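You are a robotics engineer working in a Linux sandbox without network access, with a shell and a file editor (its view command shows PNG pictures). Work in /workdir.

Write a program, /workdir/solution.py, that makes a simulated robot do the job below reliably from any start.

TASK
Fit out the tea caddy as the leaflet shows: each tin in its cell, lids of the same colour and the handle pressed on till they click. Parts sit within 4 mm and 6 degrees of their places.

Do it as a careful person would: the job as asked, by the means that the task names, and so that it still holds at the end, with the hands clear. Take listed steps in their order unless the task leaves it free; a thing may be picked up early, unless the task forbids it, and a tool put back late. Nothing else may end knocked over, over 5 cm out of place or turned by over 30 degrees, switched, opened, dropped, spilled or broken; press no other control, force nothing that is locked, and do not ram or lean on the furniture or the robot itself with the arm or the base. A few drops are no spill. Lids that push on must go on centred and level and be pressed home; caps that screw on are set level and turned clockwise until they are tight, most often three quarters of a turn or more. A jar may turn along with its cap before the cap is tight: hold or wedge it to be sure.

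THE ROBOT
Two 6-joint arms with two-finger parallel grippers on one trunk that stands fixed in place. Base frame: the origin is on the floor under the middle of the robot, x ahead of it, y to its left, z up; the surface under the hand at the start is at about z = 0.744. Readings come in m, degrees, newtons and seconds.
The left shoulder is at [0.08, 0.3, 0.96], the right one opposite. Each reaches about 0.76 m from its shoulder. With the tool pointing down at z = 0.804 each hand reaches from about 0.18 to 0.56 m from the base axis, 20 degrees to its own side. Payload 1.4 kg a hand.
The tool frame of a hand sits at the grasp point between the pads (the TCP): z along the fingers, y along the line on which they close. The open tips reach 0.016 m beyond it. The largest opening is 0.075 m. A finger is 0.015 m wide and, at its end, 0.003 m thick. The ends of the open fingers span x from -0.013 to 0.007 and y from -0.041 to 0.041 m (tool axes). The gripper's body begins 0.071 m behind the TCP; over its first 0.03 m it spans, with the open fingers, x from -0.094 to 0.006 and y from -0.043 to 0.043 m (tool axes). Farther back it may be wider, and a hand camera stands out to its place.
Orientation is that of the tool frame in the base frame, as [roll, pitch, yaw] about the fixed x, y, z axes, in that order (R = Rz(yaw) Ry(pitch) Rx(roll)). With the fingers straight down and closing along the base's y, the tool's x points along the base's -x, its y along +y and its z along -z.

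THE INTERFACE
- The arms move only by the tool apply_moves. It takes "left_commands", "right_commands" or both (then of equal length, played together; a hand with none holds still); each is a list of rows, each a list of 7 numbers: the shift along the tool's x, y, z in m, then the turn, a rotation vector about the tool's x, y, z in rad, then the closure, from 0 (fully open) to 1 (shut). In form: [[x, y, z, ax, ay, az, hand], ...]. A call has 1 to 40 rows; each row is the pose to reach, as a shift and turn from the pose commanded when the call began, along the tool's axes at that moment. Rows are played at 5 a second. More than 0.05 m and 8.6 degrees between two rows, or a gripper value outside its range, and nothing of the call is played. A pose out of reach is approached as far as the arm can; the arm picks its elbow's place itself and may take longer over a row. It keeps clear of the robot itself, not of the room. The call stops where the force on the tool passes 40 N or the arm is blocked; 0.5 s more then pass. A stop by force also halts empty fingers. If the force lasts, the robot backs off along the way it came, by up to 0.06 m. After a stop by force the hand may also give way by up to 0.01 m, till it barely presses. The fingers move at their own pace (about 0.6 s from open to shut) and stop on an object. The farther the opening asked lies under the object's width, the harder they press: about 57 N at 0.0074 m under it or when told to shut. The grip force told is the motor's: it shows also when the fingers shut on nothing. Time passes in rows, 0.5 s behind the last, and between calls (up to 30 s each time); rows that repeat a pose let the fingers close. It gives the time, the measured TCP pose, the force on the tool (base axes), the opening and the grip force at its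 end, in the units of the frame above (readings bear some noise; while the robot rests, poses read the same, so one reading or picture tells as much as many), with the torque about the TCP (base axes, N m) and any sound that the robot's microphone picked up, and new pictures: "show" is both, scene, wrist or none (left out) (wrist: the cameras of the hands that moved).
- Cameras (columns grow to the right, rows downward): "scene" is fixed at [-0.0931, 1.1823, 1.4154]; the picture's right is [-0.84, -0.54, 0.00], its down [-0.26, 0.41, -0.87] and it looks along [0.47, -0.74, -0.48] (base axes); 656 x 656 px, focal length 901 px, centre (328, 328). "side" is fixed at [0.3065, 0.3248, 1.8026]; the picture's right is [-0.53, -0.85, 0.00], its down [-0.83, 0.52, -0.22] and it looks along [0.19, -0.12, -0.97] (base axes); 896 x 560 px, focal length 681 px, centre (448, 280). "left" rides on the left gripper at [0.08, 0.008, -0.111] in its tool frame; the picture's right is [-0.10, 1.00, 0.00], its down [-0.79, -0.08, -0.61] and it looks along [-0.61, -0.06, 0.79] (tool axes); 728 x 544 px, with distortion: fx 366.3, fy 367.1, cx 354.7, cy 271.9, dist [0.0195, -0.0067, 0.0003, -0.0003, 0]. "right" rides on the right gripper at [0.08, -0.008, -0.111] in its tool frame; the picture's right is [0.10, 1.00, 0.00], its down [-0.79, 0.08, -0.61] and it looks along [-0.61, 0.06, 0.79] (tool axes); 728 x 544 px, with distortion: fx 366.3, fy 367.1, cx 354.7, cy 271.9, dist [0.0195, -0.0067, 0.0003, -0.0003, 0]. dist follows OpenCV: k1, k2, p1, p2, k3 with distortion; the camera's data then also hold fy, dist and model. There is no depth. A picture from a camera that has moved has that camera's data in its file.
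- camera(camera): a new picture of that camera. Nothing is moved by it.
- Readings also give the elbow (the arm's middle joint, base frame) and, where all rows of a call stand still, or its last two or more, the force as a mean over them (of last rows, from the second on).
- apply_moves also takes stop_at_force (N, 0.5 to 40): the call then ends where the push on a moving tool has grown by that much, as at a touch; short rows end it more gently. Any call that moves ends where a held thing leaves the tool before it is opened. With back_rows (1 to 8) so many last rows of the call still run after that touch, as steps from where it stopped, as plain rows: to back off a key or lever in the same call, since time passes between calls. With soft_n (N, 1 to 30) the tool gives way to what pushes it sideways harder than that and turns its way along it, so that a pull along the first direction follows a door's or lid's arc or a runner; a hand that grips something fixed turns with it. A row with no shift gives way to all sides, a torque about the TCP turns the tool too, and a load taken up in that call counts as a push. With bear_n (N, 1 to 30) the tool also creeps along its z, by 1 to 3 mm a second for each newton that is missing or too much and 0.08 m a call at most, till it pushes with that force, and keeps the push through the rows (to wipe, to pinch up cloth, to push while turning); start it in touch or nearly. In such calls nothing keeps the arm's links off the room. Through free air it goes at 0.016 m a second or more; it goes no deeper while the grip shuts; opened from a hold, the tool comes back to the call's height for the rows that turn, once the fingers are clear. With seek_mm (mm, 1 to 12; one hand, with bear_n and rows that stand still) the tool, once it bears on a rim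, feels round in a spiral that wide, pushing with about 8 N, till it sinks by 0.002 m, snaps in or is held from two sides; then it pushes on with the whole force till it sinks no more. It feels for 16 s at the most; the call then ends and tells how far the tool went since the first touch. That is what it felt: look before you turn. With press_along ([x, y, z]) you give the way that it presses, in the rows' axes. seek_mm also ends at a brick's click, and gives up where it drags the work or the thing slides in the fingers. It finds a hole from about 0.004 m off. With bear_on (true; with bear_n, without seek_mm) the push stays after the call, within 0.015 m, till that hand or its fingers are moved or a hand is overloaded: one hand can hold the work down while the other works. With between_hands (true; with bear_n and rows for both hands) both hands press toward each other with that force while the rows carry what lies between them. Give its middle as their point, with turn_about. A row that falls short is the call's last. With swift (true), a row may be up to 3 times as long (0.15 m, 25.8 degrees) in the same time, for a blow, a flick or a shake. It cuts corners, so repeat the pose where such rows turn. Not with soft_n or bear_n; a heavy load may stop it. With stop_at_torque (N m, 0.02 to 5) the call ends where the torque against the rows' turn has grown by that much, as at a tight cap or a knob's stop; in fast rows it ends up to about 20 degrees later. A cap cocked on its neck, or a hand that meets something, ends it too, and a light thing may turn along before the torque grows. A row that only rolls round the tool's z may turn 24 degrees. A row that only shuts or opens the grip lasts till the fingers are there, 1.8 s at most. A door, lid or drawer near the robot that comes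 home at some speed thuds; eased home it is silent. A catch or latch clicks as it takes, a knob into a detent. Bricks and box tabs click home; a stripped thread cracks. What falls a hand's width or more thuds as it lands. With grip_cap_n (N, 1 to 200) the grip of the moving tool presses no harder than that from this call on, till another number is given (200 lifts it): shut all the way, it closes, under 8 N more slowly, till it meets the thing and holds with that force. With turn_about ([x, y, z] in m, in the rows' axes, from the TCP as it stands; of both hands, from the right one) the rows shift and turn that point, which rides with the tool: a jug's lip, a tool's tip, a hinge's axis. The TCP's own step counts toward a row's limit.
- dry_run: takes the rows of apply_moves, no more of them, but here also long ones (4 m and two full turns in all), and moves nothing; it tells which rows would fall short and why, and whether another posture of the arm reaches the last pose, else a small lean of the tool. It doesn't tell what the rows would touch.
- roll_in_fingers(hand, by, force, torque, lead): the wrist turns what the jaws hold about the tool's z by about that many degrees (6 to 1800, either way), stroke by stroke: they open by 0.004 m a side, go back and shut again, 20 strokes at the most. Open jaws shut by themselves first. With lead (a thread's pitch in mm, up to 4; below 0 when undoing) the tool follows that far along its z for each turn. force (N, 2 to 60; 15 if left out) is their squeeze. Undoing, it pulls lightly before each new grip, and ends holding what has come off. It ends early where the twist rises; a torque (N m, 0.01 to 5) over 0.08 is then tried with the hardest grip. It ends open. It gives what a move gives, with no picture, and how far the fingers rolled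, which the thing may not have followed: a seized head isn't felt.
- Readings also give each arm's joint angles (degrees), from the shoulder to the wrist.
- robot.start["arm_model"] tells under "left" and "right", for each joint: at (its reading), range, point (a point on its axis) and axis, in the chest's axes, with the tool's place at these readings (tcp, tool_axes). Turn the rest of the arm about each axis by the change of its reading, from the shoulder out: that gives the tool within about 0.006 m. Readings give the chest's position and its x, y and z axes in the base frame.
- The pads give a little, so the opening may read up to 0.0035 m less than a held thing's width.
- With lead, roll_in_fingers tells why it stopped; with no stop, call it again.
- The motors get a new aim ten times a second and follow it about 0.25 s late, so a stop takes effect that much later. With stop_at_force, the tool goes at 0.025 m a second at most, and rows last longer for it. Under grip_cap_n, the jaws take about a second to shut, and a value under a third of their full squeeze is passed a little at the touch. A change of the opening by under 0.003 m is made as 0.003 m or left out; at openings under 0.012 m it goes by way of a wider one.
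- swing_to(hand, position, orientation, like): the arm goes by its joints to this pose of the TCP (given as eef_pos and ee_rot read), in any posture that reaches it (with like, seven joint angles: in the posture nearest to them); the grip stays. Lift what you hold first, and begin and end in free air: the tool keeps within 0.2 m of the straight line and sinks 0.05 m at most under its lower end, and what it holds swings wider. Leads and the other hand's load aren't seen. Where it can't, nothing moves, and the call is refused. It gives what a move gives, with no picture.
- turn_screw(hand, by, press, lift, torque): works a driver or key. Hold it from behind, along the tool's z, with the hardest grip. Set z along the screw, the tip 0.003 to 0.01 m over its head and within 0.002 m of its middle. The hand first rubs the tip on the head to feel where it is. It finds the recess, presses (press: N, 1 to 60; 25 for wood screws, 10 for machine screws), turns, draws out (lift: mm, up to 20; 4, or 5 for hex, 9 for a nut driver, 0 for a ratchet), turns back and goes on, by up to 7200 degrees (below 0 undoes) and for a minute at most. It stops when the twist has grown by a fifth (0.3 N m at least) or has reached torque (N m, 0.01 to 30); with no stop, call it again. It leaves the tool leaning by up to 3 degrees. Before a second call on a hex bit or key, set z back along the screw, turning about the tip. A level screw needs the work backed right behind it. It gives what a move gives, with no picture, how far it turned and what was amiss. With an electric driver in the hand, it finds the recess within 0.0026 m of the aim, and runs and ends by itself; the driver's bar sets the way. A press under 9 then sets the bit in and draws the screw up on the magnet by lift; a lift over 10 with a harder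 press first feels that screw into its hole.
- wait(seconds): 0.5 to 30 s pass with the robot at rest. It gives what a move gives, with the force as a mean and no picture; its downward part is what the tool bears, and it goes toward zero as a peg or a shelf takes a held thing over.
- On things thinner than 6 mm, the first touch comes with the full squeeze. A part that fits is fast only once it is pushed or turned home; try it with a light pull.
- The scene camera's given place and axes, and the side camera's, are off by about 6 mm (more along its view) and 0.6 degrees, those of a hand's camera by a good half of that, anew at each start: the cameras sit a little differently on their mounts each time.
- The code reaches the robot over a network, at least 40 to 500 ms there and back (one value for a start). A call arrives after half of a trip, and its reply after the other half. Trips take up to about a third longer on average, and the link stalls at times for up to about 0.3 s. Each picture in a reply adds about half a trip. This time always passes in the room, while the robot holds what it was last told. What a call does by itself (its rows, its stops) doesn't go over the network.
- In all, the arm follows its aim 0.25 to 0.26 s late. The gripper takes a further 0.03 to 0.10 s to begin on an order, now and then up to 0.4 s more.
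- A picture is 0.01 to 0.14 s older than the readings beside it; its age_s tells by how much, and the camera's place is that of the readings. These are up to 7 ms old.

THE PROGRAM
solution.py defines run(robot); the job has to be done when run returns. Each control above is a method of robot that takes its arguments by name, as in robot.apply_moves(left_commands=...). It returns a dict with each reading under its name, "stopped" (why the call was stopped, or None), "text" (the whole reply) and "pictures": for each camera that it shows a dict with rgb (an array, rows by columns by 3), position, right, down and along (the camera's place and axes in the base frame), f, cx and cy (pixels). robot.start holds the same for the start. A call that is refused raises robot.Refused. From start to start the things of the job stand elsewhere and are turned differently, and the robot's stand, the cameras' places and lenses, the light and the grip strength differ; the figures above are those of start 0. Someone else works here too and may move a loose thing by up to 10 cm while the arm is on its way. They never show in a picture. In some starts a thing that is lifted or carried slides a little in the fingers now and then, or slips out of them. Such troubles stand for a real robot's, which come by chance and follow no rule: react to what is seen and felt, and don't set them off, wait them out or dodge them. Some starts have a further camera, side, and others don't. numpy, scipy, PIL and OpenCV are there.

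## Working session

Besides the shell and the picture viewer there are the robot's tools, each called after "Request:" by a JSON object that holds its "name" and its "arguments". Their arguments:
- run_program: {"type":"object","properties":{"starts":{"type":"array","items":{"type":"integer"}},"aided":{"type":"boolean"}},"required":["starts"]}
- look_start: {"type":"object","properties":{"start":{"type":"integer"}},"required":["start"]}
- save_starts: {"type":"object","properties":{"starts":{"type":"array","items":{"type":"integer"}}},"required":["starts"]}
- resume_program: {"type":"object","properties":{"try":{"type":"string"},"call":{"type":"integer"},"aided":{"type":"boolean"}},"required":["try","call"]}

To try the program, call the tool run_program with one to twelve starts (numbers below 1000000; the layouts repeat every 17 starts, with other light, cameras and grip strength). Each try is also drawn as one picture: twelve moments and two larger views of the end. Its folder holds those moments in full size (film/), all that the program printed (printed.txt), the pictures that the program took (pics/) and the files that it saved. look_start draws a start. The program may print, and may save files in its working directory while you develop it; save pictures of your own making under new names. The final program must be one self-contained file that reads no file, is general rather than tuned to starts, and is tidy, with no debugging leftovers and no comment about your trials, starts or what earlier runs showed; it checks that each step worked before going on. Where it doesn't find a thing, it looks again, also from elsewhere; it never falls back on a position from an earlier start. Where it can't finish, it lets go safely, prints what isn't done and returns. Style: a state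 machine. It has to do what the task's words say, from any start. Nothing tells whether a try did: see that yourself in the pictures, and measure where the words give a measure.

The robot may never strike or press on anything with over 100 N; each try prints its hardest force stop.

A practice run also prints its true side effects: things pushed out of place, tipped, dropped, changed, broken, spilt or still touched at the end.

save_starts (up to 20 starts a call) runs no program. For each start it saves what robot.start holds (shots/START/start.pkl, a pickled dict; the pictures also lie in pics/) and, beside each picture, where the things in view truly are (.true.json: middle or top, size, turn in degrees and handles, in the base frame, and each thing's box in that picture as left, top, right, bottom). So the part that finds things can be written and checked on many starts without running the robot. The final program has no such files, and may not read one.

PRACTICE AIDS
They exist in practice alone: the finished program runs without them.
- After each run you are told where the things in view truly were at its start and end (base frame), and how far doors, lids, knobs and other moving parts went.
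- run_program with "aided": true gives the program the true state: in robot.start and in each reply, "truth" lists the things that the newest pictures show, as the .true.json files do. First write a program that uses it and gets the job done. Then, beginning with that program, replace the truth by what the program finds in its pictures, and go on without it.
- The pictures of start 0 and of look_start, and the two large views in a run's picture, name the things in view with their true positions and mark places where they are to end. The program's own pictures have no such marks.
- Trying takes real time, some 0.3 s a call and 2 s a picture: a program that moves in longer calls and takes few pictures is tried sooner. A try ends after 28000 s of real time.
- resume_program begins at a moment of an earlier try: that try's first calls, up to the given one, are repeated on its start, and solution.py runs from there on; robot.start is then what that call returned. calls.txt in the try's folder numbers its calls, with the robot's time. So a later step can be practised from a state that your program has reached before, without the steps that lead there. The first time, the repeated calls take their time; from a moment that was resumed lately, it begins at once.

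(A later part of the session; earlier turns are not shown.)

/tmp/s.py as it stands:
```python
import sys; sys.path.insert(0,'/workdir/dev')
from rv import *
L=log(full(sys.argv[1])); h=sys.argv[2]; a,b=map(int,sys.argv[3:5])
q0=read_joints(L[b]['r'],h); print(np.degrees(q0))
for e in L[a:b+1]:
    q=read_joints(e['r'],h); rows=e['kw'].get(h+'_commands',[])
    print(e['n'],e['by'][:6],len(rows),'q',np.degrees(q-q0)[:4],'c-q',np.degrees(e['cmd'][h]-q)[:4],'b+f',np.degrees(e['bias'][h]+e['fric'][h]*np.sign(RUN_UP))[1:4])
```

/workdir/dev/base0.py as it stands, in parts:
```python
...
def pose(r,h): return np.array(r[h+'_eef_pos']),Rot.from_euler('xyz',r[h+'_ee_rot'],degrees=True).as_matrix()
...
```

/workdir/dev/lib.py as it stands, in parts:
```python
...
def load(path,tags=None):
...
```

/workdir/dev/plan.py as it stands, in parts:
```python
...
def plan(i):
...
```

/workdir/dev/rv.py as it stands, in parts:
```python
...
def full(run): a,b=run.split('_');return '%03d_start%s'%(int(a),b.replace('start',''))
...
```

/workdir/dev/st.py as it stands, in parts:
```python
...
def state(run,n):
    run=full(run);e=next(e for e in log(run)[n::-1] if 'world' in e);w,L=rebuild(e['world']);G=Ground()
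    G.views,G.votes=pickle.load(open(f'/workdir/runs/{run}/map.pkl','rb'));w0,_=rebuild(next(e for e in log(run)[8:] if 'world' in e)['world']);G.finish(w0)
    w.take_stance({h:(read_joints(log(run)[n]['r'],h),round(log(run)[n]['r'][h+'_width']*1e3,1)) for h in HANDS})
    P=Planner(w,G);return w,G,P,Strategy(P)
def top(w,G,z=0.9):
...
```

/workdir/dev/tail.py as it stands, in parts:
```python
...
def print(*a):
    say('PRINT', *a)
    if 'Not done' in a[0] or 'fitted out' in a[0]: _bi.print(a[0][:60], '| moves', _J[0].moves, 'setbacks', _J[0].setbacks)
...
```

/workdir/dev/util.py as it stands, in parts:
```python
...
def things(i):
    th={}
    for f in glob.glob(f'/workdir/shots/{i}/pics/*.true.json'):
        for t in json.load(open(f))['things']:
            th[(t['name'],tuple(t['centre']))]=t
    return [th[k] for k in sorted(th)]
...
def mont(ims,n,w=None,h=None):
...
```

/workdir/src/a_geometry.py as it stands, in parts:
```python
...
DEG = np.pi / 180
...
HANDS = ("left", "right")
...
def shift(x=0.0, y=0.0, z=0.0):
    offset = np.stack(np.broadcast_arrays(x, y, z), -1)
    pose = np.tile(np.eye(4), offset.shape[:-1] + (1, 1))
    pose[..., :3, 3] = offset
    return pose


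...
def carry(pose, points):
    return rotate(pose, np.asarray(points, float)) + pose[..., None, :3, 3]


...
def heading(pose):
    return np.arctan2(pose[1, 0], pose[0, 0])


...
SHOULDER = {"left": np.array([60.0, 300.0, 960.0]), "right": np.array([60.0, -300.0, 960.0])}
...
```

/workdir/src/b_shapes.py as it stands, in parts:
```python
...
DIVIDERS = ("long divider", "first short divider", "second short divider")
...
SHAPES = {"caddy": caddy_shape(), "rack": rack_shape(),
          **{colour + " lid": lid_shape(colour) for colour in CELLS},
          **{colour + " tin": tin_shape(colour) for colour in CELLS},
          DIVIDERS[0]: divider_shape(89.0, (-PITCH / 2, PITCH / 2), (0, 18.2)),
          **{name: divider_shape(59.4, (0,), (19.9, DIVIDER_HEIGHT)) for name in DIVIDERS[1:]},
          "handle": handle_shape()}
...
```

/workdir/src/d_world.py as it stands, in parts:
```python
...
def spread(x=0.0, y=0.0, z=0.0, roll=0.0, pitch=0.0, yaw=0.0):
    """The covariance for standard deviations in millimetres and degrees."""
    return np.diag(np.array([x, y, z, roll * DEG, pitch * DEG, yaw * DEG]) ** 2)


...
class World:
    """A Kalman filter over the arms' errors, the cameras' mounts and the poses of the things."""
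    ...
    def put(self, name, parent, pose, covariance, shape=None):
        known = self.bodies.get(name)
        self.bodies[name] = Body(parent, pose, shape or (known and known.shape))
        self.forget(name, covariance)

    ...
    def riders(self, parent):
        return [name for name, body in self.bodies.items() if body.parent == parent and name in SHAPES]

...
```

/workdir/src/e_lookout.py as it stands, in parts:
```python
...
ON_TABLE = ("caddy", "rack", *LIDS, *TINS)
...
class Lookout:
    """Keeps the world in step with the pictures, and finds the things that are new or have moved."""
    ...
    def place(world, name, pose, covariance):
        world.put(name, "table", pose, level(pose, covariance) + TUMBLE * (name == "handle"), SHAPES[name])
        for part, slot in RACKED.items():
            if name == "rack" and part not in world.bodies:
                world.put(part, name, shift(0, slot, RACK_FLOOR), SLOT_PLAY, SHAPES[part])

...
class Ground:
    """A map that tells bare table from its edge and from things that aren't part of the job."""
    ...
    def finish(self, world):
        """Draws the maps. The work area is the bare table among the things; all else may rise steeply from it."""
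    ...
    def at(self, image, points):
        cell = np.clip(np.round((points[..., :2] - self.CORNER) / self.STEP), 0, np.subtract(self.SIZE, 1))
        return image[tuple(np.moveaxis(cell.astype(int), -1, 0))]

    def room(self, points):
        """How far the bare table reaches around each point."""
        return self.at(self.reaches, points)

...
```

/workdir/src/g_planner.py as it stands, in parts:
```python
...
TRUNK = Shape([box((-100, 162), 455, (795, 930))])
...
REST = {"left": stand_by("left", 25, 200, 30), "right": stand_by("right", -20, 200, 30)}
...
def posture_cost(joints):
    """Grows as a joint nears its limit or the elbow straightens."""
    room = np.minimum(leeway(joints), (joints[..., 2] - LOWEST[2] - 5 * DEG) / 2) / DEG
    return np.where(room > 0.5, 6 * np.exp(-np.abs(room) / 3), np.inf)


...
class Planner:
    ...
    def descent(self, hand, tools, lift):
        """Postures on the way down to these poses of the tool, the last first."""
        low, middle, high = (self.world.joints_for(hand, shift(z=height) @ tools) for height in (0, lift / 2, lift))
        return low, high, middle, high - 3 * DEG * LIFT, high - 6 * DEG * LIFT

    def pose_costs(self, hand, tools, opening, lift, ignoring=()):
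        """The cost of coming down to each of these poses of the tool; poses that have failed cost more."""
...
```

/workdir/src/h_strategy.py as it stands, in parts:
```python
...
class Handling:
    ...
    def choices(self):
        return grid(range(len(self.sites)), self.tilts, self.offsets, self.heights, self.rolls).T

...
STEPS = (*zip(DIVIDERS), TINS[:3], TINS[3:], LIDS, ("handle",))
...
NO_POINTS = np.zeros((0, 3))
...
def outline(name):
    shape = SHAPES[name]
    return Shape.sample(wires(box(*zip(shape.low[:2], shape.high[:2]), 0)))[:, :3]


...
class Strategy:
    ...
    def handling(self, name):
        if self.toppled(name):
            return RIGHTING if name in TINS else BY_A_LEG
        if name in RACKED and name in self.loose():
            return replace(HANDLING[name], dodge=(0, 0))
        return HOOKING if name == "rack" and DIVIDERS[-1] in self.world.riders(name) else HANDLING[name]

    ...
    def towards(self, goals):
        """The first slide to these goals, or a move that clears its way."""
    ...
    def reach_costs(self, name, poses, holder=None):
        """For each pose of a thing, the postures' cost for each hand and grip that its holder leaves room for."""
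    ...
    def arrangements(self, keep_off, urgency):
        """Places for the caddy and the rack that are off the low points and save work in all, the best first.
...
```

View /workdir/runs/043_start165/film.png

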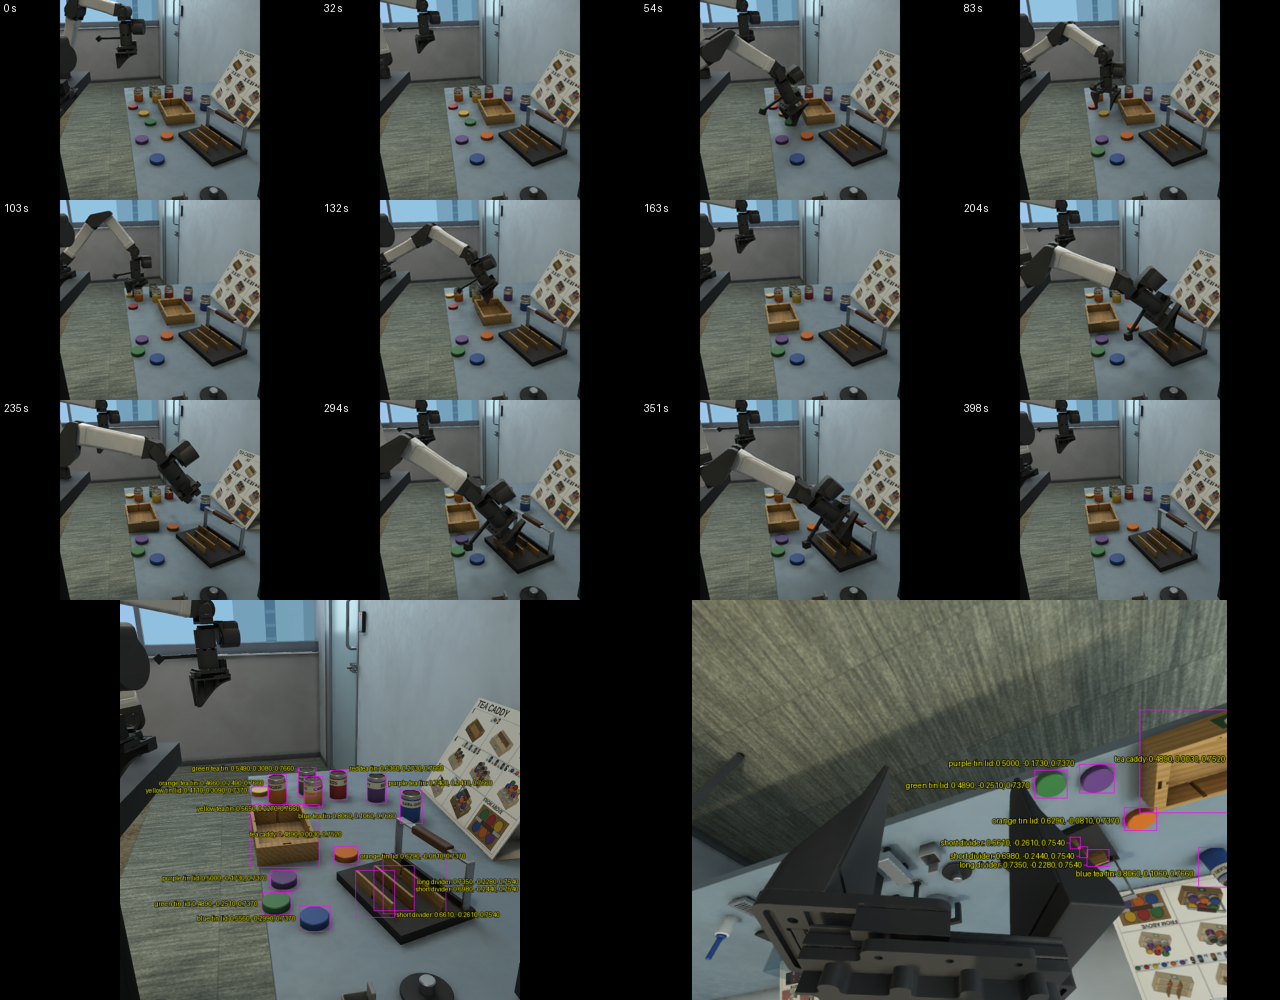

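```bash
cd /workdir; cat src/g_planner.py; cat dev/plan.py
```

```text
# ---------------------------------------------------------------- postures and paths

DOWN = np.diag([-1.0, 1, -1, 1])
PAD_POINT = np.array([2.0, 0, 9])
FINGER_END = np.array([(7, 0, 15.9), (-3.9, 0, 15.9), (-16.7, 0, 2.1)])
TRUNK = Shape([box((-100, 162), 455, (795, 930))])


def slanted(tilt):
    """The tool pointing down, with its fingers swung by the tilt towards x."""
    return turn("y", -np.asarray(tilt, float)) @ DOWN


def stand_by(hand, bearing, out, height, yaw=0, tilt=0, roll=0):
    """A posture high over the table, given about the shoulder in degrees and millimetres."""
    place = shift(*SHOULDER[hand]) @ turn("z", bearing * DEG) @ shift(out, 0, height)
    return inverse(hand, place @ turn("z", yaw * DEG) @ slanted(tilt * DEG) @ turn("x", roll * DEG))


REST = {"left": stand_by("left", 25, 200, 30), "right": stand_by("right", -20, 200, 30)}


def finger_probes(opening):
    """Points on the fingers, and the margins that they are to keep."""
    depths = np.array([15.9, 12, 8, 3, -3, -11, -20, -30, -42, -54, -68])
    back = np.interp(-depths, (-15.9, -2.1, 35, 53), (-3.9, -16.7, -50, -96))
    thick = np.interp(-depths, (-15.9, 0, 11, 54), (2.9, 5.6, 7.6, 25))
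    points = np.vstack([np.c_[7 + share * (back - 7), side * (opening / 2 + layer * thick), depths]
                        for share, layer in ((0, 0), (0, 1), (0.5, 1), (1, 1), (1, 0)) for side in SIDES])
    points = np.vstack([points, grid((7, -45, -96), (-43, -20, 0, 20, 43), (-66, -84))])
    return points, 0.05 * (15.9 - points[:, 2])


def hand_clearance(world, hand, joints, opening, ignoring=(), load=None):
    """For each posture, the least room around the arm and what it holds, and the lowest points that were tried."""
    tool = world.tool_at(hand, joints)
    points, margins = finger_probes(opening)
    if load:
        outline = carry(world.bodies[load].pose, SHAPES[load].fixed_edges[::3, :3])
        points, margins = np.vstack([points, outline]), np.r_[margins, np.zeros(len(outline))]
    centres, radii = spheres(hand, joints + world.joint_error(hand, joints), ARM_SPHERES[2:])
    points = np.concatenate([carry(tool, points), carry(world.base_error(hand), centres)], -2)
    margins = np.r_[margins, radii]
    names = [name for name in SHAPES if name in world.bodies and name not in (*ignoring, load)]
    gaps = np.minimum(world.clearance(points, names, margins + 24), points[..., 2] - world.pose("table")[2, 3])
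    return (np.minimum(gaps, TRUNK.distance(points)) - margins).min(-1), points - np.outer(margins, (0, 0, 1))


def posture_cost(joints):
    """Grows as a joint nears its limit or the elbow straightens."""
    room = np.minimum(leeway(joints), (joints[..., 2] - LOWEST[2] - 5 * DEG) / 2) / DEG
    return np.where(room > 0.5, 6 * np.exp(-np.abs(room) / 3), np.inf)


def unsteadiness(joints, play):
    """A cost for fitting a part with so much play while the elbow is stretched."""
    return 0.6 / play * (np.maximum(-joints[..., 2] / DEG - 30, 0) / 11) ** 2


class Planner:
    """Finds postures and paths that keep clear of everything known."""

    def __init__(self, world, ground):
        self.world, self.ground = world, ground
        self.failures = {hand: [] for hand in HANDS}

    def load(self, hand):
        return next(iter(self.world.riders(hand)), None)

    def crowding(self, hand, joints, opening, ignoring=(), load=None):
        """A cost for each posture that grows as the hand nears something."""
        gap, points = hand_clearance(self.world, hand, joints, opening, ignoring, load)
        clutter = (self.ground.clutter(points) + self.world.pose("table")[2, 3] - points[..., 2]).max(-1)
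        return np.where(gap > 0.3, 6 * np.exp(-np.abs(gap) / 2.5), np.inf) + np.maximum(clutter, 0) / 5

    def descent(self, hand, tools, lift):
        """Postures on the way down to these poses of the tool, the last first."""
        low, middle, high = (self.world.joints_for(hand, shift(z=height) @ tools) for height in (0, lift / 2, lift))
        return low, high, middle, high - 3 * DEG * LIFT, high - 6 * DEG * LIFT

    def pose_costs(self, hand, tools, opening, lift, ignoring=()):
        """The cost of coming down to each of these poses of the tool; poses that have failed cost more."""
        postures = self.descent(hand, tools, lift)
        costs = np.maximum(posture_cost(postures[0]), posture_cost(postures[1]))
        for joints in postures:
            alive = np.isfinite(costs)
            if alive.any():
                cost = posture_cost(joints[alive]) + self.crowding(hand, joints[alive], opening, ignoring)
                costs[alive] = np.maximum(costs[alive], cost)
        return costs + 2 * sum(alike(failure, tools, 30, 17) for failure in self.failures[hand])

    def arm_gap(self, hand, joints, other_joints):
        (own, own_radii), (other, other_radii) = (spheres(name, angles, ARM_SPHERES + HAND_SPHERES)
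                                                  for name, angles in ((hand, joints), (OTHER[hand], other_joints)))
        return (norm(own[..., None, :] - other, axis=-1) - own_radii[:, None] - other_radii).min((-1, -2))

    def levelled(self, hand, path):
        """The path with the wrist turned so that a load leans no more than at its ends."""
        tools = forward(hand, path)
        up = unit(np.linspace(tools[0, 2, :3], tools[-1, 2, :3], len(path)))
        twist = np.cross(up, tools[:, 2, :3])
        pivot = shift(*inv(FLANGE)[:3, 3])
        turned = inverse(hand, tools @ pivot @ to_pose(np.c_[0 * twist, twist]) @ inv(pivot))
        return np.clip(turned, np.minimum(LOWEST, path), np.maximum(HIGHEST, path))

    def route(self, hand, goal, opening):
        """A low path to a posture that has room all the way."""
        start, load = self.world.stance[hand][0], self.load(hand)
        best, best_cost = None, np.inf
        for height, drawn_in in product((0, 30, 60, 100, 150, 220), (False, True)):
            first, last = raised(start, max(0, height - self.lead(hand, start, goal))), \
                raised(goal, max(0, height - self.lead(hand, goal, start)))
            detour = [np.r_[end[0], REST[hand][1:4], end[4:]] for end in (first, last)] if drawn_in else []
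            across = between(first, *detour, last)
            path = np.vstack([between(start, first)[:-1], self.levelled(hand, across) if load else across,
                              between(last, goal)[1:]])
            gap, points = hand_clearance(self.world, hand, path, opening, load=load)
            clutter = (self.ground.clutter(points) + self.world.pose("table")[2, 3] - points[..., 2]).max(-1)
            gap = np.minimum(gap, self.arm_gap(hand, path, self.world.stance[OTHER[hand]][0]))
            away = [norm(points[..., :2] - points[end, :, :2], axis=-1).max(1) for end in (0, -1)]
            wanted = np.minimum(16, np.minimum(gap[0] + 0.2 * away[0], gap[-1] + 0.2 * away[1]) - 2)
            cost = (height / 50 + 3 * drawn_in + 2 * max(0, (wanted - gap).max())
                    + max(0, clutter.max() - max(clutter[0], clutter[-1], -15)) / 4)
            if cost < best_cost and gap.min() > min(0, gap[0], gap[-1]) - 2:
                best, best_cost = path, cost
            if best_cost < height / 50 + 0.5:
                break
        if best is None:
            raise Setback("no free path")
        return best

    @staticmethod
    def lead(hand, joints, other):
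        """How much higher the tool is in the one posture than in the other."""
        return max(0, forward(hand, joints)[2, 3] - forward(hand, other)[2, 3])

    def viewpoint(self, hand, picture, points, axis, others):
        """A posture from which the camera sees the points about along the axis, clear of the other arm's postures."""
        world, count, middle = self.world, 30000, points.mean(0)
        bearing = np.arctan2(*(middle - SHOULDER[hand])[1::-1]) + RANDOM.uniform(-1.5, 1.5, count)
        distance = RANDOM.uniform(220, 470, count)
        aim = to_pose(np.c_[np.zeros((count, 3)), RANDOM.uniform((-0.55, 0.15, -1), (0.55, 0.6, 1), (count, 3))])
        tools = (shift(*middle) @ turn("z", bearing) @ slanted(RANDOM.uniform(0.2, 1.15, count)) @ shift(z=-distance)
                 @ aim @ shift(*-world.bodies[picture.camera].pose[:3, 3]))
        joints = world.joints_for(hand, tools)
        good = posture_cost(joints) < 1.2
        for other in others:
            good[good] = self.arm_gap(hand, joints[good], other) > 35
        good &= np.cumsum(good) <= 400
        views = middle - carry(tools[good], [world.bodies[picture.camera].pose[:3, 3]])[:, 0]
        merits = np.minimum(np.abs(unit(views) @ axis), 0.75) - distance[good] / 1000
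        order = np.argsort(-merits)
        order = order[self.crowding(hand, joints[good][order], 10) < 0.004][:50]
        trial, best, best_score = world.copy(), None, -np.inf
        for posture, merit in zip(joints[good][order], merits[order]):
            trial.stance.update({hand: (posture, 0), OTHER[hand]: (others[0], 0)})
            score = merit + 1.5 * trial.in_sight(picture, points).mean()
            if score > best_score:
                best, best_score = posture, score
        return best
"""strategy alone, moves applied by teleport"""
import sys; sys.path.insert(0,'/workdir/dev')
from lib import *
import os
def setup(i):
    w=World({h:(REST[h],8) for h in HANDS});L=Lookout(w);G=Ground()
    th=util.things(i);z=np.mean([t['foot_top_z'][0] for t in th if ' tin' in t['name']])*1e3
    w.put('table',None,shift(z=z),spread())
    for t in th:
        n={'tea caddy':'caddy','long divider':'rack'}.get(t['name']) or (t['name'].split()[0]+(' lid' if 'lid' in t['name'] else ' tin'))
        if n in ON_TABLE: L.place(w,n,shift(*np.array(t['centre'][:2])*1e3)@turn('z',t['yaw']*DEG*(n in('caddy','rack'))),spread())
    f='/workdir/maps/%d.pkl'%i
    if os.path.exists(f): G.views,G.votes=pickle.load(open(f,'rb'))
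    else:
        G.views+=5;G.votes+=5*(G.cells[:,0]>min(w.pose(n)[0,3] for n in w.riders('table'))-45)
    G.finish(w);return w,G
def sh(n): return ''.join(x[:1] if i==0 else x[0].upper() for i,x in enumerate(n.split()))
def plan(i):
    w,G=setup(i);S=Strategy(Planner(w,G));todo=[n for s in STEPS for n in s];out=[];t0=time.time()
    if any(n not in w.bodies for n in ON_TABLE): return '%d incomplete truth'%i
    home=w.bodies['rack'].pose
    while len(out)<45:
        m=S.next_move(todo) if todo else S.restoring('rack',home)
        if not m:
            if not todo:
                if norm((w.bodies['rack'].pose-home)[:3,3])>40: out.append('FAIL-restore')
                break
            n=todo.pop(0);out.append('FAIL-'+sh(n));w.put(n,S.seats[n].parent,S.seats[n].pose,spread());continue
        d=norm((m.seat.pose-w.bodies[m.name].pose)[:2,3]);tilt=np.arccos(-m.grip[2,2])/DEG
        if m.seat.parent=='table': out.append('[%s %s%.0f d%.0f]'%(m.name if ' ' not in m.name else sh(m.name)+'~'*m.handling.slides+'^'*(m.handling is NIPPING),m.hand[0],tilt,d))
        else: out.append('%s:%s%.0f(%.0f)'%(sh(m.name),m.hand[0],tilt,m.cost) if m.cost>5 else '.');todo.remove(m.name)
        w.put(m.name,m.seat.parent,m.seat.pose if not SHAPES[m.name].rings else shift(*m.seat.pose[:3,3]),spread())
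    return '%d %.0fs '%(i,time.time()-t0)+' '.join(out).replace(' .','.')
if __name__=='__main__':
    from multiprocessing import Pool
    with Pool(2) as p:
        for r in p.imap(plan,[int(a) for a in sys.argv[1:]]): print(r,flush=True)
```

```bash
cd /workdir/dev; export OMP_NUM_THREADS=1; cat > /tmp/a.py <<'E'
from st import *
import time
w,G,P,S=state('43_165',145)
todo=[n for s in STEPS for n in s];S.todo=todo
print('caddy',w.pose('caddy')[:3,3],heading(w.pose('caddy'))/DEG,'rack',w.pose('rack')[:3,3],heading(w.pose('rack'))/DEG)
name=DIVIDERS[0];h=S.handling(name)
for name in DIVIDERS+('handle',):
  h=S.handling(name)
  for hand in HANDS:
    start=w.pose(name)
    dodged=set(w.riders('rack'))-{name}
    taking=P.pose_costs(hand,start@h.takes,h.opening,h.lift,dodged)
    post=np.maximum(*[posture_cost(j) for j in P.descent(hand,start@h.takes,h.lift)[:2]])
    goal=w.pose('caddy')@S.seats[name].pose
    giving=P.pose_costs(hand,goal@h.grips,h.parting,h.lift,{name})
    print(name,hand,'taking',np.isfinite(taking).sum(),taking.min(),'posture',np.isfinite(post).sum(),post.min(),'giving',np.isfinite(giving).sum(),giving.min(),'both',(taking.min(0)+giving.min(0)).min())
    for s,c in zip(*np.where(np.isfinite(post))): 
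        if name==DIVIDERS[0]: print('   ',s,h.choices[:,c],round(post[s,c],1),round(taking[s,c],1),giving[:,c].round(1))
t=time.time()
for a in islice(S.arrangements(NO_POINTS,10),8):
    print({k:(v[:2,3].round(),round(heading(v)/DEG)) for k,v in a.items()}, S.towards(a) and (S.towards(a).name,S.towards(a).cost))
print(time.time()-t)
cv2.imwrite('/workdir/v/a.png',top(w,G))
E
python /tmp/a.py 2>&1 || PYTHONPATH=/workdir/dev python /tmp/a.py
```

```text
Traceback (most recent call last):
  File "/tmp/a.py", line 1, in <module>
    from st import *
ModuleNotFoundError: No module named 'st'Traceback (most recent call last):
  File "/tmp/a.py", line 1, in <module>
    from st import *
  File "/workdir/dev/st.py", line 3, in <module>
    from rv import *
  File "/workdir/dev/rv.py", line 3, in <module>
    from lib import *
  File "/workdir/dev/lib.py", line 3, in <module>
    import util
  File "/workdir/dev/util.py", line 1, in <module>
    import pickle, json, glob, numpy as np, cv2
ModuleNotFoundError: No module named 'cv2'
```

```bash
cd /workdir/dev; echo $PYTHONPATH; export OMP_NUM_THREADS=1; cp /tmp/a.py t165.py; python t165.py
```

```text
caddy [488.37   3.53 729.67] 99.7318546667645 rack [ 705.31 -244.17  729.67] -64.83111255519295
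long divider left taking 0 inf posture 0 inf giving 50 0.0009646433526693301 both inf
long divider right taking 0 inf posture 0 inf giving 84 0.008803189379079174 both inf
first short divider left taking 0 inf posture 0 inf giving 41 0.0009726064923303316 both inf
first short divider right taking 0 inf posture 0 inf giving 50 0.0006178812714018626 both inf
second short divider left taking 0 inf posture 0 inf giving 58 0.0006251467545603552 both inf
second short divider right taking 23 0.9107050216152353 posture 26 0.2713316704187777 giving 43 0.0006725624700319075 both 1.038864960585058
handle left taking 0 inf posture 0 inf giving 35 0.0004755673793345725 both inf
handle right taking 0 inf posture 0 inf giving 46 0.020706714564347365 both inf
2.0159692764282227
```

```bash
cd /workdir/dev; export OMP_NUM_THREADS=1; cat > t165.py <<'E'
from st import *
import time
np.set_printoptions(linewidth=200,suppress=True,precision=1)
w,G,P,S=state('43_165',145)
todo=[n for s in STEPS for n in s];S.todo=todo
rack=w.pose('rack');poses=rack@shift(y=-np.arange(20,300,10))
rims=carry(poses,outline('rack'))
print((G.room(rims)==0).sum(1), rims.shape)
print((S.reach_costs('rack',poses)+S.reach_costs('rack',rack[None])).min(1))
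for n in DIVIDERS+('handle',):
    print(n,S.reach_costs(n,poses@w.bodies[n].pose,'rack').min(1))
im=top(w,G)
cv2.imwrite('/workdir/v/a.png',im)
E
python t165.py; sed -n '/^class Ground/,$p' ../src/e_lookout.py
```

```text
[ 31  35  38  43  46  50  53  59  62  64  67  69  86 100 109 112 116 119 123 126 131 134 141 144 148 151 155 165] (28, 184, 3)
[0.8 0.8 0.8 0.8 0.8 0.8 0.8 0.8 0.8 0.8 0.8 0.8 0.8 0.8 0.8 0.8 0.8 0.8 0.8 0.8 0.8 0.8 0.8 0.8 0.8 0.8 0.8 0.8]
long divider [inf inf inf inf 2.1 0.9 0.4 0.4 0.4 0.3 0.2 0.1 0.1 0.1 0.  0.  0.  0.  0.  0.  0.  0.  0.  0.  0.  0.  0.  0. ]
first short divider [inf 2.5 1.1 0.7 0.6 0.6 0.6 0.5 0.5 0.4 0.4 0.4 0.4 0.4 0.4 0.4 0.4 0.4 0.4 0.4 0.4 0.4 0.4 0.4 0.4 0.4 0.4 0.4]
second short divider [0.6 0.6 0.6 0.5 0.5 0.4 0.4 0.4 0.4 0.4 0.4 0.4 0.4 0.4 0.4 0.4 0.4 0.4 0.4 0.4 0.4 0.4 0.4 0.4 0.4 0.4 0.4 0.4]
handle [inf inf inf inf inf inf inf inf inf inf inf 1.4 0.5 0.4 0.4 0.4 0.3 0.2 0.2 0.1 0.1 0.1 0.  0.  0.  0.  0.  0. ]
class Ground:
    """A map that tells bare table from its edge and from things that aren't part of the job."""
    STEP, CORNER, SIZE = 10, np.array([0, -900]), (110, 180)

    def __init__(self):
        self.cells = self.CORNER + self.STEP * grid(*map(range, self.SIZE))
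        self.views, self.votes = np.zeros((2, len(self.cells)))
        self.reaches, self.heights = np.zeros((2, *self.SIZE))

    def study(self, world, picture):
        points = carry(world.pose("table"), np.c_[self.cells, np.ones(len(self.cells))])
        gap = world.clearance(points, [name for name in ON_TABLE if name in world.bodies], 80)
        seen = world.in_sight(picture, points)
        known = seen & (gap > 15) & (gap < 60)
        if known.sum() > 100:
            pixels = picture.project(carry(inv(world.pose(picture.camera)), points))
            red, green, blue = np.log(picture.read(cv2.blur(picture.rgb, (3, 3)), pixels[None])[0] + 3.0).T
            blueness, redness, brightness = (v - np.median(v[known]) for v in (blue - green, red - green, green))
            bare = (blueness > -0.09) & (blueness < 0.2) & (np.abs(redness) < 0.15) & (brightness > -0.6)
            self.views += seen | (gap < 10)
            self.votes += (seen & bare) | (gap < 10)

    def finish(self, world):
        """Draws the maps. The work area is the bare table among the things; all else may rise steeply from it."""
        corners = [carry(world.pose(name), SHAPES[name].solids[0]) for name in ON_TABLE if name in world.bodies]
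        planes = ConvexHull(np.vstack([*corners, *SHOULDER.values()])[:, :2]).equations
        among = (self.cells @ planes[:, :2].T + planes[:, 2] < 20).all(1).reshape(self.SIZE)
        far = np.all([norm(self.cells - SHOULDER[hand][:2], axis=1) > 380 for hand in HANDS], 0).reshape(self.SIZE)
        bare = ((self.votes > 0.35 * self.views) & (self.votes > 1)).reshape(self.SIZE)
        bare = cv2.medianBlur(bare.astype(np.uint8), 3)
        taken = (bare == 0) & (np.maximum.accumulate(bare) & (self.views > 1).reshape(self.SIZE) | far & ~among)
        taken = cv2.morphologyEx(taken, cv2.MORPH_OPEN, np.ones((3, 3)))
        self.reaches, beyond = (self.STEP * cv2.distanceTransform(area, cv2.DIST_L2, 3)
                                for area in (bare & among, 1 - (bare & among)))
        self.heights = cv2.dilate(taken, np.ones((7, 7))) * np.minimum(40 * taken + 1.6 * beyond, 270)

    def at(self, image, points):
        cell = np.clip(np.round((points[..., :2] - self.CORNER) / self.STEP), 0, np.subtract(self.SIZE, 1))
        return image[tuple(np.moveaxis(cell.astype(int), -1, 0))]

    def room(self, points):
        """How far the bare table reaches around each point."""
        return self.at(self.reaches, points)

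    def clutter(self, points):
        """The likely height of whatever else stands at each point."""
        return self.at(self.heights, points)
```

View /workdir/v/a.png

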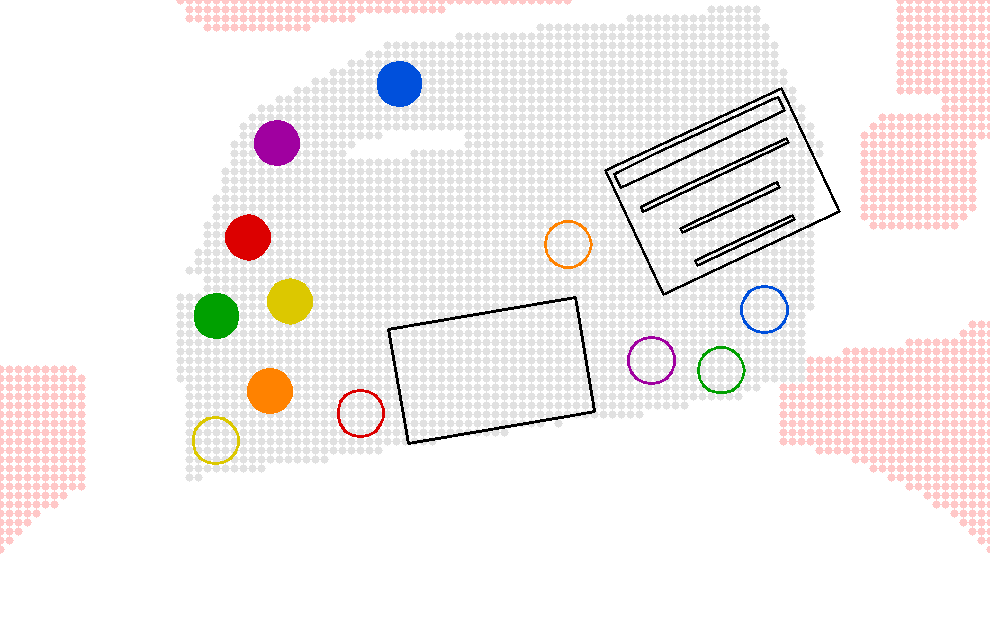

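```bash
cd /workdir/dev; export OMP_NUM_THREADS=1; cat > t165.py <<'E'
from st import *
import time
np.set_printoptions(linewidth=200,suppress=True,precision=1)
w,G,P,S=state('43_165',8)
bare = ((G.votes > 0.35 * G.views) & (G.votes > 1)).reshape(G.SIZE)
bare = cv2.medianBlur(bare.astype(np.uint8), 3)
im=top(w,G)
z=0.9;px=lambda p:np.c_[(550-p[:,1])*z,(900-p[:,0])*z].astype(np.int32)
for c,b in zip(px(G.cells),bare.ravel()):
    if b: cv2.circle(im,tuple(c),1,(0,150,0),-1)
rack=w.pose('rack');poses=rack@shift(y=-np.arange(20,300,10))
rims=carry(poses,outline('rack'))
print((G.room(rims)==0).sum(1));print((G.at(bare,rims)==0).sum(1))
cv2.imwrite('/workdir/v/a.png',im)
E
python t165.py; ls ../maps | wc -l; ls ../shots | wc -l; cat jit.py | head -40
```

```text
[  0   0   2   6   9  13  16  20  23  28  31  35  38  42  45  51  55  59  62  64  74  96 105 109 112 117 120 124]
[ 0  0  0  0  0  0  0  0  0  0  0  0  0  0  0  0  0  0  0  0  8 28 35 47 51 66 72 78]
25
97
"""planner on jittered stands, one loose thing shifted"""
import sys,traceback; sys.path.insert(0,'/workdir/dev')
import plan as PL
from plan import *
V=[0,1,69,2,36,70,3,4,5,22,6,23,7,8,42,9,43,10,27,28,12,29,13,30,14,15,16]
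base=PL.setup
def setup(k):
    rng=np.random.default_rng(k);w,G=base(V[k%len(V)])
    T=shift(450,0)@shift(rng.uniform(-30,12),rng.uniform(-30,30))@turn('z',rng.uniform(-3,3)*DEG)@shift(-450,0)
    for n in w.riders('table'): w.bodies[n].pose=T@w.bodies[n].pose
    src=carry(inv(T),np.c_[G.cells,0*G.views]);G.views,G.votes=(G.at(x.reshape(G.SIZE),src) for x in (G.views,G.votes));G.finish(w)
    n=rng.choice([x for x in TINS+LIDS if x in w.bodies])
    for _ in range(100):
        p=shift(*unit(rng.normal(size=2))*rng.uniform(40,100))@w.bodies[n].pose;f=feet(n,w.pose('table')@p)
        if w.clearance(f,[o for o in w.riders('table') if o!=n],60).min()>40 and G.room(f).min()>20 and min(norm((p[:3,3]-SHOULDER[h])[:2]) for h in HANDS)<680: w.bodies[n].pose=p;break
    return w,G
PL.setup=setup
def go(k):
    try: return 'v%d '%V[k%len(V)]+sys.modules['plan'].plan(k)
    except Exception: return 'v%d %d FAIL crash '%(V[k%len(V)],k)+traceback.format_exc()[-400:]
if __name__=='__main__':
    from multiprocessing import Pool
    with Pool(int(os.environ.get('NP',2))) as p:
        for r in p.imap(go,[int(a) for a in sys.argv[1:]]): print(r,flush=True)
```

View /workdir/v/a.png

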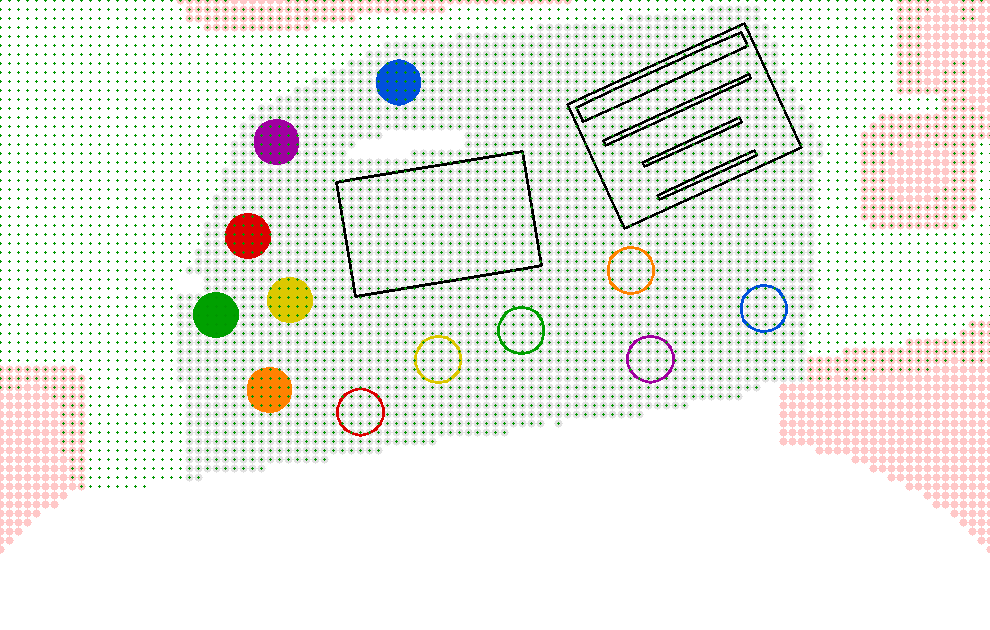

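Request:
{"name": "save_starts", "arguments": {"starts": [165]}}

```text
shots/165: start.pkl, pics/000_scene.true.json, pics/000_right.true.json, pics/000_left.true.json, pics/000_side.true.json
```

```bash
cd /workdir; ls maps | tr '\n' ' '; echo; ls shots | tr '\n' ' '; echo; ls runs | tr '\n' ' '; cat dev/lib.py | head -20; grep -n "def things" -A16 dev/util.py; cat dev/ed.py
```

```text
0.pkl 1.pkl 10.pkl 11.pkl 13.pkl 14.pkl 15.pkl 18.pkl 2.pkl 20.pkl 22.pkl 23.pkl 27.pkl 28.pkl 29.pkl 3.pkl 30.pkl 33.pkl 4.pkl 5.pkl 6.pkl 7.pkl 70.pkl 8.pkl 9.pkl 
0 1 10 11 12 13 14 15 16 165 17 18 19 2 20 21 22 23 24 25 26 27 28 29 3 30 31 32 33 34 35 36 37 38 39 4 40 41 42 43 44 45 46 47 48 49 5 50 51 52 53 54 55 56 57 58 59 6 60 61 62 63 64 65 66 67 68 69 7 70 71 72 73 74 75 76 77 78 79 8 80 81 82 83 84 85 86 87 88 89 9 90 91 92 93 94 95 96 
002_start0 003_start13 003_start7 003_start9 004_start0 004_start12 004_start4 004_start9 005_start0 005_start11 005_start14 005_start15 005_start2 005_start9 006_start2 006_start4 007_start2 007_start4 008_start18 008_start20 008_start22 008_start23 008_start27 008_start29 008_start33 008_start9 013_start27 013_start29 013_start9 014_start0 014_start22 015_start15 015_start22 015_start23 015_start27 015_start29 015_start33 015_start9 016_start23 016_start29 017_start0 017_start29 017_start33 017_start4 017_start7 017_start8 018_start0 018_start14 018_start2 018_start29 018_start33 018_start4 018_start7 018_start8 019_start10 019_start13 019_start14 019_start15 019_start2 019_start23 019_start29 019_start30 019_start33 019_start5 019_start6 019_start7 020_start10 021_start29 022_start30 023_start30 024_start0 024_start1 024_start10 024_start11 024_start14 024_start15 024_start3 024_start4 024_start8 024_start9 025_start0 025_start1 025_start10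 025_start14 025_start15 025_start22 025_start28 025_start3 025_start4 025_start70 025_start8 025_start9 026_start0 027_start0 028_start10 028_start12 028_start13 028_start16 028_start22 028_start27 028_start36 028_start42 028_start43 028_start6 028_start69 028_start70 029_start100 029_start101 029_start102 029_start103 029_start104 029_start105 029_start106 029_start107 029_start108 029_start109 029_start110 029_start111 030_start0 030_start108 030_start110 030_start3 030_start42 030_start9 031_start112 031_start113 031_start114 031_start115 031_start116 031_start117 031_start118 031_start119 031_start121 031_start122 031_start97 031_start99 032_start123 032_start124 032_start125 032_start126 032_start127 032_start128 032_start129 032_start130 032_start131 032_start132 032_start133 032_start99 033_start129 034_start129 035_start134 035_start135 035_start136 035_start138 035_start139 035_start140 035_start141 035_start142 035_start143 035_start144 035_start145 035_start146 036_start1000 036_start1001 036_start1002 036_start1003 036_start1004 036_start1005 036_start1006 036_start1007 036_start1008 036_start1009 036_start1010 036_start1011 037_start1002 038_start147 038_start148 038_start149 038_start150 038_start151 038_start152 038_start153 038_start154 038_start155 038_start156 038_start157 038_start158 039_start147 040_start150 041_start148 042_start157 043_start152 043_start159 043_start160 043_start161 043_start162 043_start163 043_start164 043_start165 043_start166 043_start167 043_start168 043_start169 import glob,sys,pickle,time
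sys.path.insert(0,'/workdir/dev')
import util
from util import things,mont
for _f in sorted(glob.glob('/workdir/src/[a-y]_*.py')): exec(compile(open(_f).read(),_f,'exec'))
np.set_printoptions(precision=2,suppress=True,linewidth=200)
def stance_of(r): return {h:(read_joints(r,h),r[h+'_width']*1e3) for h in HANDS}
def load(path,tags=None):
    out=[];truth={}
    for k,(tag,qc,r) in enumerate(pickle.load(open(path+'/log.pkl','rb'))):
        for t in r.get('truth') or []: truth.setdefault((t['name'],) if 'short' not in t['name'] else (t['name'],tuple(np.round(t['centre'],2))),t)
        if tags and tag not in tags or 'left_width' not in r: continue
        for c,d in (r.get('pictures') or {}).items():
            if 1:
                p=Picture(c,d);p.stance=stance_of(r);p.tag=tag;p.k=k;out.append(p)
    return out,list(truth.values())
def new_world(pics):
    w=World(pics[0].stance)
    for h in HANDS:
        p=next((p for p in pics if p.camera==h+' camera'),None)
2:def things(i):
3-    th={}
4-    for f in glob.glob(f'/workdir/shots/{i}/pics/*.true.json'):
5-        for t in json.load(open(f))['things']:
6-            th[(t['name'],tuple(t['centre']))]=t
7-    return [th[k] for k in sorted(th)]
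8-def start(i): return pickle.load(open(f'/workdir/shots/{i}/start.pkl','rb'))
9-def mont(ims,n,w=None,h=None):
10-    w=w or max(i.shape[1] for i in ims); h=h or max(i.shape[0] for i in ims)
11-    out=np.zeros((h*((len(ims)+n-1)//n),w*n,3),np.uint8)
12-    for k,im in enumerate(ims):
13-        if im.ndim==2: im=cv2.cvtColor(im,cv2.COLOR_GRAY2BGR)
14-        s=min(w/im.shape[1],h/im.shape[0])
15-        if s!=1: im=cv2.resize(im,None,fx=s,fy=s,interpolation=cv2.INTER_AREA if s<1 else cv2.INTER_CUBIC)[:h,:w]
16-        out[(k//n)*h:(k//n)*h+im.shape[0],(k%n)*w:(k%n)*w+im.shape[1]]=im
17-    return out
18-def grid(im,x0,z0,s,step=10,big=50):
def sub(path, a, b):
    path=path if path.startswith('/') else '/workdir/'+path
    s=open(path).read(); assert s.count(a)==1,(path,a,s.count(a)); open(path,'w').write(s.replace(a,b))
def between(path, a, b, new):
    """replace from the start of a up to the start of b"""
    path=path if path.startswith('/') else '/workdir/'+path
    s=open(path).read(); assert s.count(a)==1,(path,a,s.count(a)); i=s.index(a); j=s.index(b,i+1) if b else len(s); open(path,'w').write(s[:i]+new+s[j:])
A,B,C,D,E,F,G,H,J=['src/%s.py'%n for n in 'a_geometry b_shapes c_picture d_world e_lookout f_arms g_planner h_strategy j_job'.split()]
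```

```bash
cd /workdir/dev; export OMP_NUM_THREADS=1; cat > plan2.py <<'E'
"""strategy alone from the surveyed worlds of real runs"""
import sys,traceback; sys.path.insert(0,'/workdir/dev')
import plan as PL
from plan import *
import st
def setup(k):
    f='/workdir/maps/w%d.pkl'%k
    if not os.path.exists(f):
        run=sorted(r for r in glob.glob('/workdir/runs/*_start%d'%k) if os.path.exists(r+'/map.pkl') and r.split('/')[-1][:3] not in('033','034','037','039','040','041','042'))[-1].split('/')[-1]
        w,G,P,S=st.state(run,8)
        pickle.dump(({n:w.pose(n) for n in ['table',*ON_TABLE] if n in w.bodies},G.views,G.votes),open(f,'wb'))
    poses,views,votes=pickle.load(open(f,'rb'))
    w=World({h:(REST[h],8) for h in HANDS});L=Lookout(w);G=Ground()
    w.put('table',None,poses['table'],spread())
    for n in poses:
        if n!='table': L.place(w,n,inv(poses['table'])@poses[n],spread())
    G.views,G.votes=views,votes;G.finish(w);return w,G
PL.setup=setup
def go(k):
    try: return sys.modules['plan'].plan(k)
    except Exception: return '%d FAIL crash '%k+traceback.format_exc()[-400:]
if __name__=='__main__':
    from multiprocessing import Pool
    with Pool(int(os.environ.get('NP',2))) as p:
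        for r in p.imap(go,[int(a) for a in sys.argv[1:]]): print(r,flush=True)
E
grep -n "def full" -A6 rv.py; python plan2.py 165 148
```

```text
16:def full(run): a,b=run.split('_');return '%03d_start%s'%(int(a),b.replace('start',''))
17-if __name__=='__main__':
18-    ims=[]
19-    for a in sys.argv[1:]:
20-        run,n,c,*o=a.split(':');run=full(run);n=next(e['n'] for e in log(run)[int(n):] if 'world' in e and CAM[c] in e['r']['pictures']);p=picture(run,n,CAM[c]);w,L=rebuild(log(run)[n]['world'])
21-        out=[]
22-        for k in SHAPES:
165 24s [gL r19 d225] [yL l1 d263] [caddy l30 d171] [oL r34 d77] [rack r50 d80] [rack r30 d30] FAIL-lD fSD:r50(6)...... FAIL-bT...... FAIL-h [rack r50 d110]
148 FAIL crash n::-1] if 'world' in e);w,L=rebuild(e['world']);G=Ground()
                                    ~~~^^^^^
  File "/workdir/dev/rv.py", line 6, in log
    def log(run): return pickle.load(open(f'/workdir/runs/{run}/log.pkl','rb'))
                                     ~~~~^^^^^^^^^^^^^^^^^^^^^^^^^^^^^^^^^^^^^
FileNotFoundError: [Errno 2] No such file or directory: '/workdir/runs/038_start148/log.pkl'
```

```bash
cd /workdir/dev; export OMP_NUM_THREADS=1; ls ../runs/038_start154; head -c 1500 ../runs/038_start154/printed.txt; cat > far.py <<'E'
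from lib import *
import os
for i in sorted(map(int,os.listdir('/workdir/shots')),key=lambda i:(i%17,i)):
    th=util.things(i);d=lambda t:min(norm(np.array(t['centre'][:2])*1e3-SHOULDER[h][:2]) for h in HANDS)
    tins=sorted([d(t) for t in th if t['name'].endswith('tea tin')])[::-1];lids=sorted([d(t) for t in th if 'lid' in t['name']])[::-1]
    if tins[0]>700 or lids[0]>700: print(i%17,i,'tins',np.round(tins).astype(int),'lids',np.round(lids).astype(int),[(t['name'][:5],round(d(t)),round(t['yaw'])) for t in th if t['name'] in('tea caddy','long divider')])
E
python far.py
```

```text
calls.txt
film.png
log.pkl
log.txt
map.pkl
printed.txt
solution.py
Not done: green tin, green lid, yellow tin, yellow lid, oran | moves 22 setbacks 1
1 1 tins [740 599 591 533 404 296] lids [464 420 396 367 347 341] [('long ', 594, -63), ('tea c', 469, -81)]
1 18 tins [868 721 664 581 511 428] lids [522 476 393 299 196 146] [('long ', 355, -108), ('tea c', 540, -126)]
1 35 tins [975 840 763 730 646 491] lids [636 561 531 456 354 293] [('long ', 490, -108), ('tea c', 668, -126)]
1 52 tins [963 813 760 649 593 484] lids [616 575 435 334 248 230] [('long ', 442, -108), ('tea c', 592, -126)]
1 69 tins [716 586 539 505 413 243] lids [445 381 349 305 303 277] [('long ', 526, -63), ('tea c', 420, -81)]
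1 86 tins [963 813 760 649 593 484] lids [616 575 435 334 248 230] [('long ', 442, -108), ('tea c', 592, -126)]
5 5 tins [753 720 610 602 468 365] lids [563 525 516 497 417 383] [('long ', 692, -88), ('tea c', 611, -78)]
5 39 tins [753 720 610 602 468 365] lids [563 525 516 497 417 383] [('long ', 692, -88), ('tea c', 611, -78)]
5 56 tins [753 720 610 602 468 365] lids [563 525 516 497 417 383] [('long ', 692, -88), ('tea c', 611, -78)]
5 73 tins [753 720 610 602 468 365] lids [563 525 516 497 417 383] [('long ', 692, -88), ('tea c', 611, -78)]
5 90 tins [753 720 610 602 468 365] lids [563 525 516 497 417 383] [('long ', 692, -88), ('tea c', 611, -78)]
6 6 tins [613 611 522 508 425 328] lids [726 437 404 396 326 302] [('long ', 549, -86), ('tea c', 576, -92)]
6 40 tins [613 611 522 508 425 328] lids [726 437 404 396 326 302] [('long ', 549, -86), ('tea c', 576, -92)]
6 74 tins [613 611 522 508 425 328] lids [725 437 404 396 326 302] [('long ', 549, -86), ('tea c', 576, -92)]
10 10 tins [701 699 639 488 478 429] lids [747 482 399 380 330 325] [('long ', 527, -101), ('tea c', 566, -105)]
10 44 tins [701 699 639 488 478 428] lids [747 482 399 380 330 325] [('long ', 527, -101), ('tea c', 566, -105)]
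10 61 tins [701 699 639 488 478 429] lids [747 482 399 380 330 325] [('long ', 527, -101), ('tea c', 566, -105)]
10 78 tins [701 699 639 488 478 429] lids [747 482 399 380 330 325] [('long ', 527, -101), ('tea c', 566, -105)]
10 95 tins [701 699 639 488 478 428] lids [747 482 399 380 330 325] [('long ', 527, -101), ('tea c', 566, -105)]
11 11 tins [767 709 624 615 464 350] lids [538 497 261 228 127] [('long ', 235, -138), ('tea c', 440, -146)]
11 45 tins [767 709 624 615 464 350] lids [538 497 261 228 127] [('long ', 235, -138), ('tea c', 440, -146)]
11 62 tins [767 709 624 615 464 350] lids [538 497 261 228 127] [('long ', 235, -138), ('tea c', 440, -146)]
12 165 tins [771 683 577 510 489 409] lids [558 544 500 496 458 410] [('long ', 724, -65), ('tea c', 637, -81)]
13 30 tins [623 583 497 495 365 291] lids [744 439 408 389 386 285] [('long ', 609, -80), ('tea c', 515, -81)]
13 47 tins [623 583 497 495 365 291] lids [744 439 408 389 386 285] [('long ', 609, -80), ('tea c', 515, -81)]
13 64 tins [623 583 497 495 365 291] lids [744 439 408 389 386 285] [('long ', 609, -80), ('tea c', 515, -81)]
15 49 tins [801 676 653 566 510 465] lids [534 481 421 288 217 176] [('long ', 405, -127), ('tea c', 587, 149)]
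```

```bash
cd /workdir/dev; export OMP_NUM_THREADS=1; df -h /workdir | tail -1; python plan.py 18 35 52 11 49; cat > t.py <<'E'
from st import *
import plan
ims=[]
for i in (18,35,52,11,49,165):
    w,G=plan.setup(i)
    z=0.5;im=np.full((int(1100*z),int(1300*z),3),255,np.uint8);px=lambda p:np.c_[(750-p[:,1])*z,(1050-p[:,0])*z].astype(np.int32)
    col=dict(green=(0,160,0),red=(0,0,220),yellow=(0,200,220),blue=(220,80,0),orange=(0,130,255),purple=(160,0,160))
    cv2.drawContours(im,[cv2.convexHull(px(np.array(TRUNK.solids[0])))],0,(200,200,200),-1)
    for n in SHAPES:
        if n in w.bodies:
            pts=px(carry(w.pose(n),np.vstack(SHAPES[n].solids)));cv2.drawContours(im,[cv2.convexHull(pts)],0,col.get(n.split()[0],(0,0,0)),-1 if 'tin' in n else 1)
    for h in HANDS: cv2.circle(im,tuple(px(SHOULDER[h][None])[0]),int(755*z),(150,150,150),1);cv2.circle(im,tuple(px(SHOULDER[h][None])[0]),4,(0,0,0),1)
    cv2.putText(im,str(i),(10,30),0,1,(0,0,0),2);ims.append(im)
cv2.imwrite('/workdir/v/a.png',mont(ims,3))
E
python t.py
```

```text
/dev/vda        252G  5.1G   77G   7% /
18 20s [gL r1 d106] [caddy l40 d80]..... FAIL-gT........ [bL~ r52 d107] bL:l16(7).
35 31s [bT l2 d127] [gL l6 d226] [rL l24 d164] [yL l1 d244] [caddy r50 d221].... FAIL-gT FAIL-yT. pT:r68(6) FAIL-oT.......
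52 32s [bT r2 d225] [gL r1 d182] [rL l24 d135] [caddy r30 d224].... FAIL-gT FAIL-yT.. FAIL-oT.......
11 incomplete truth
49 28s [bT r14 d210] [caddy r20 d224]..... FAIL-gT... bL:r14(5)......
```

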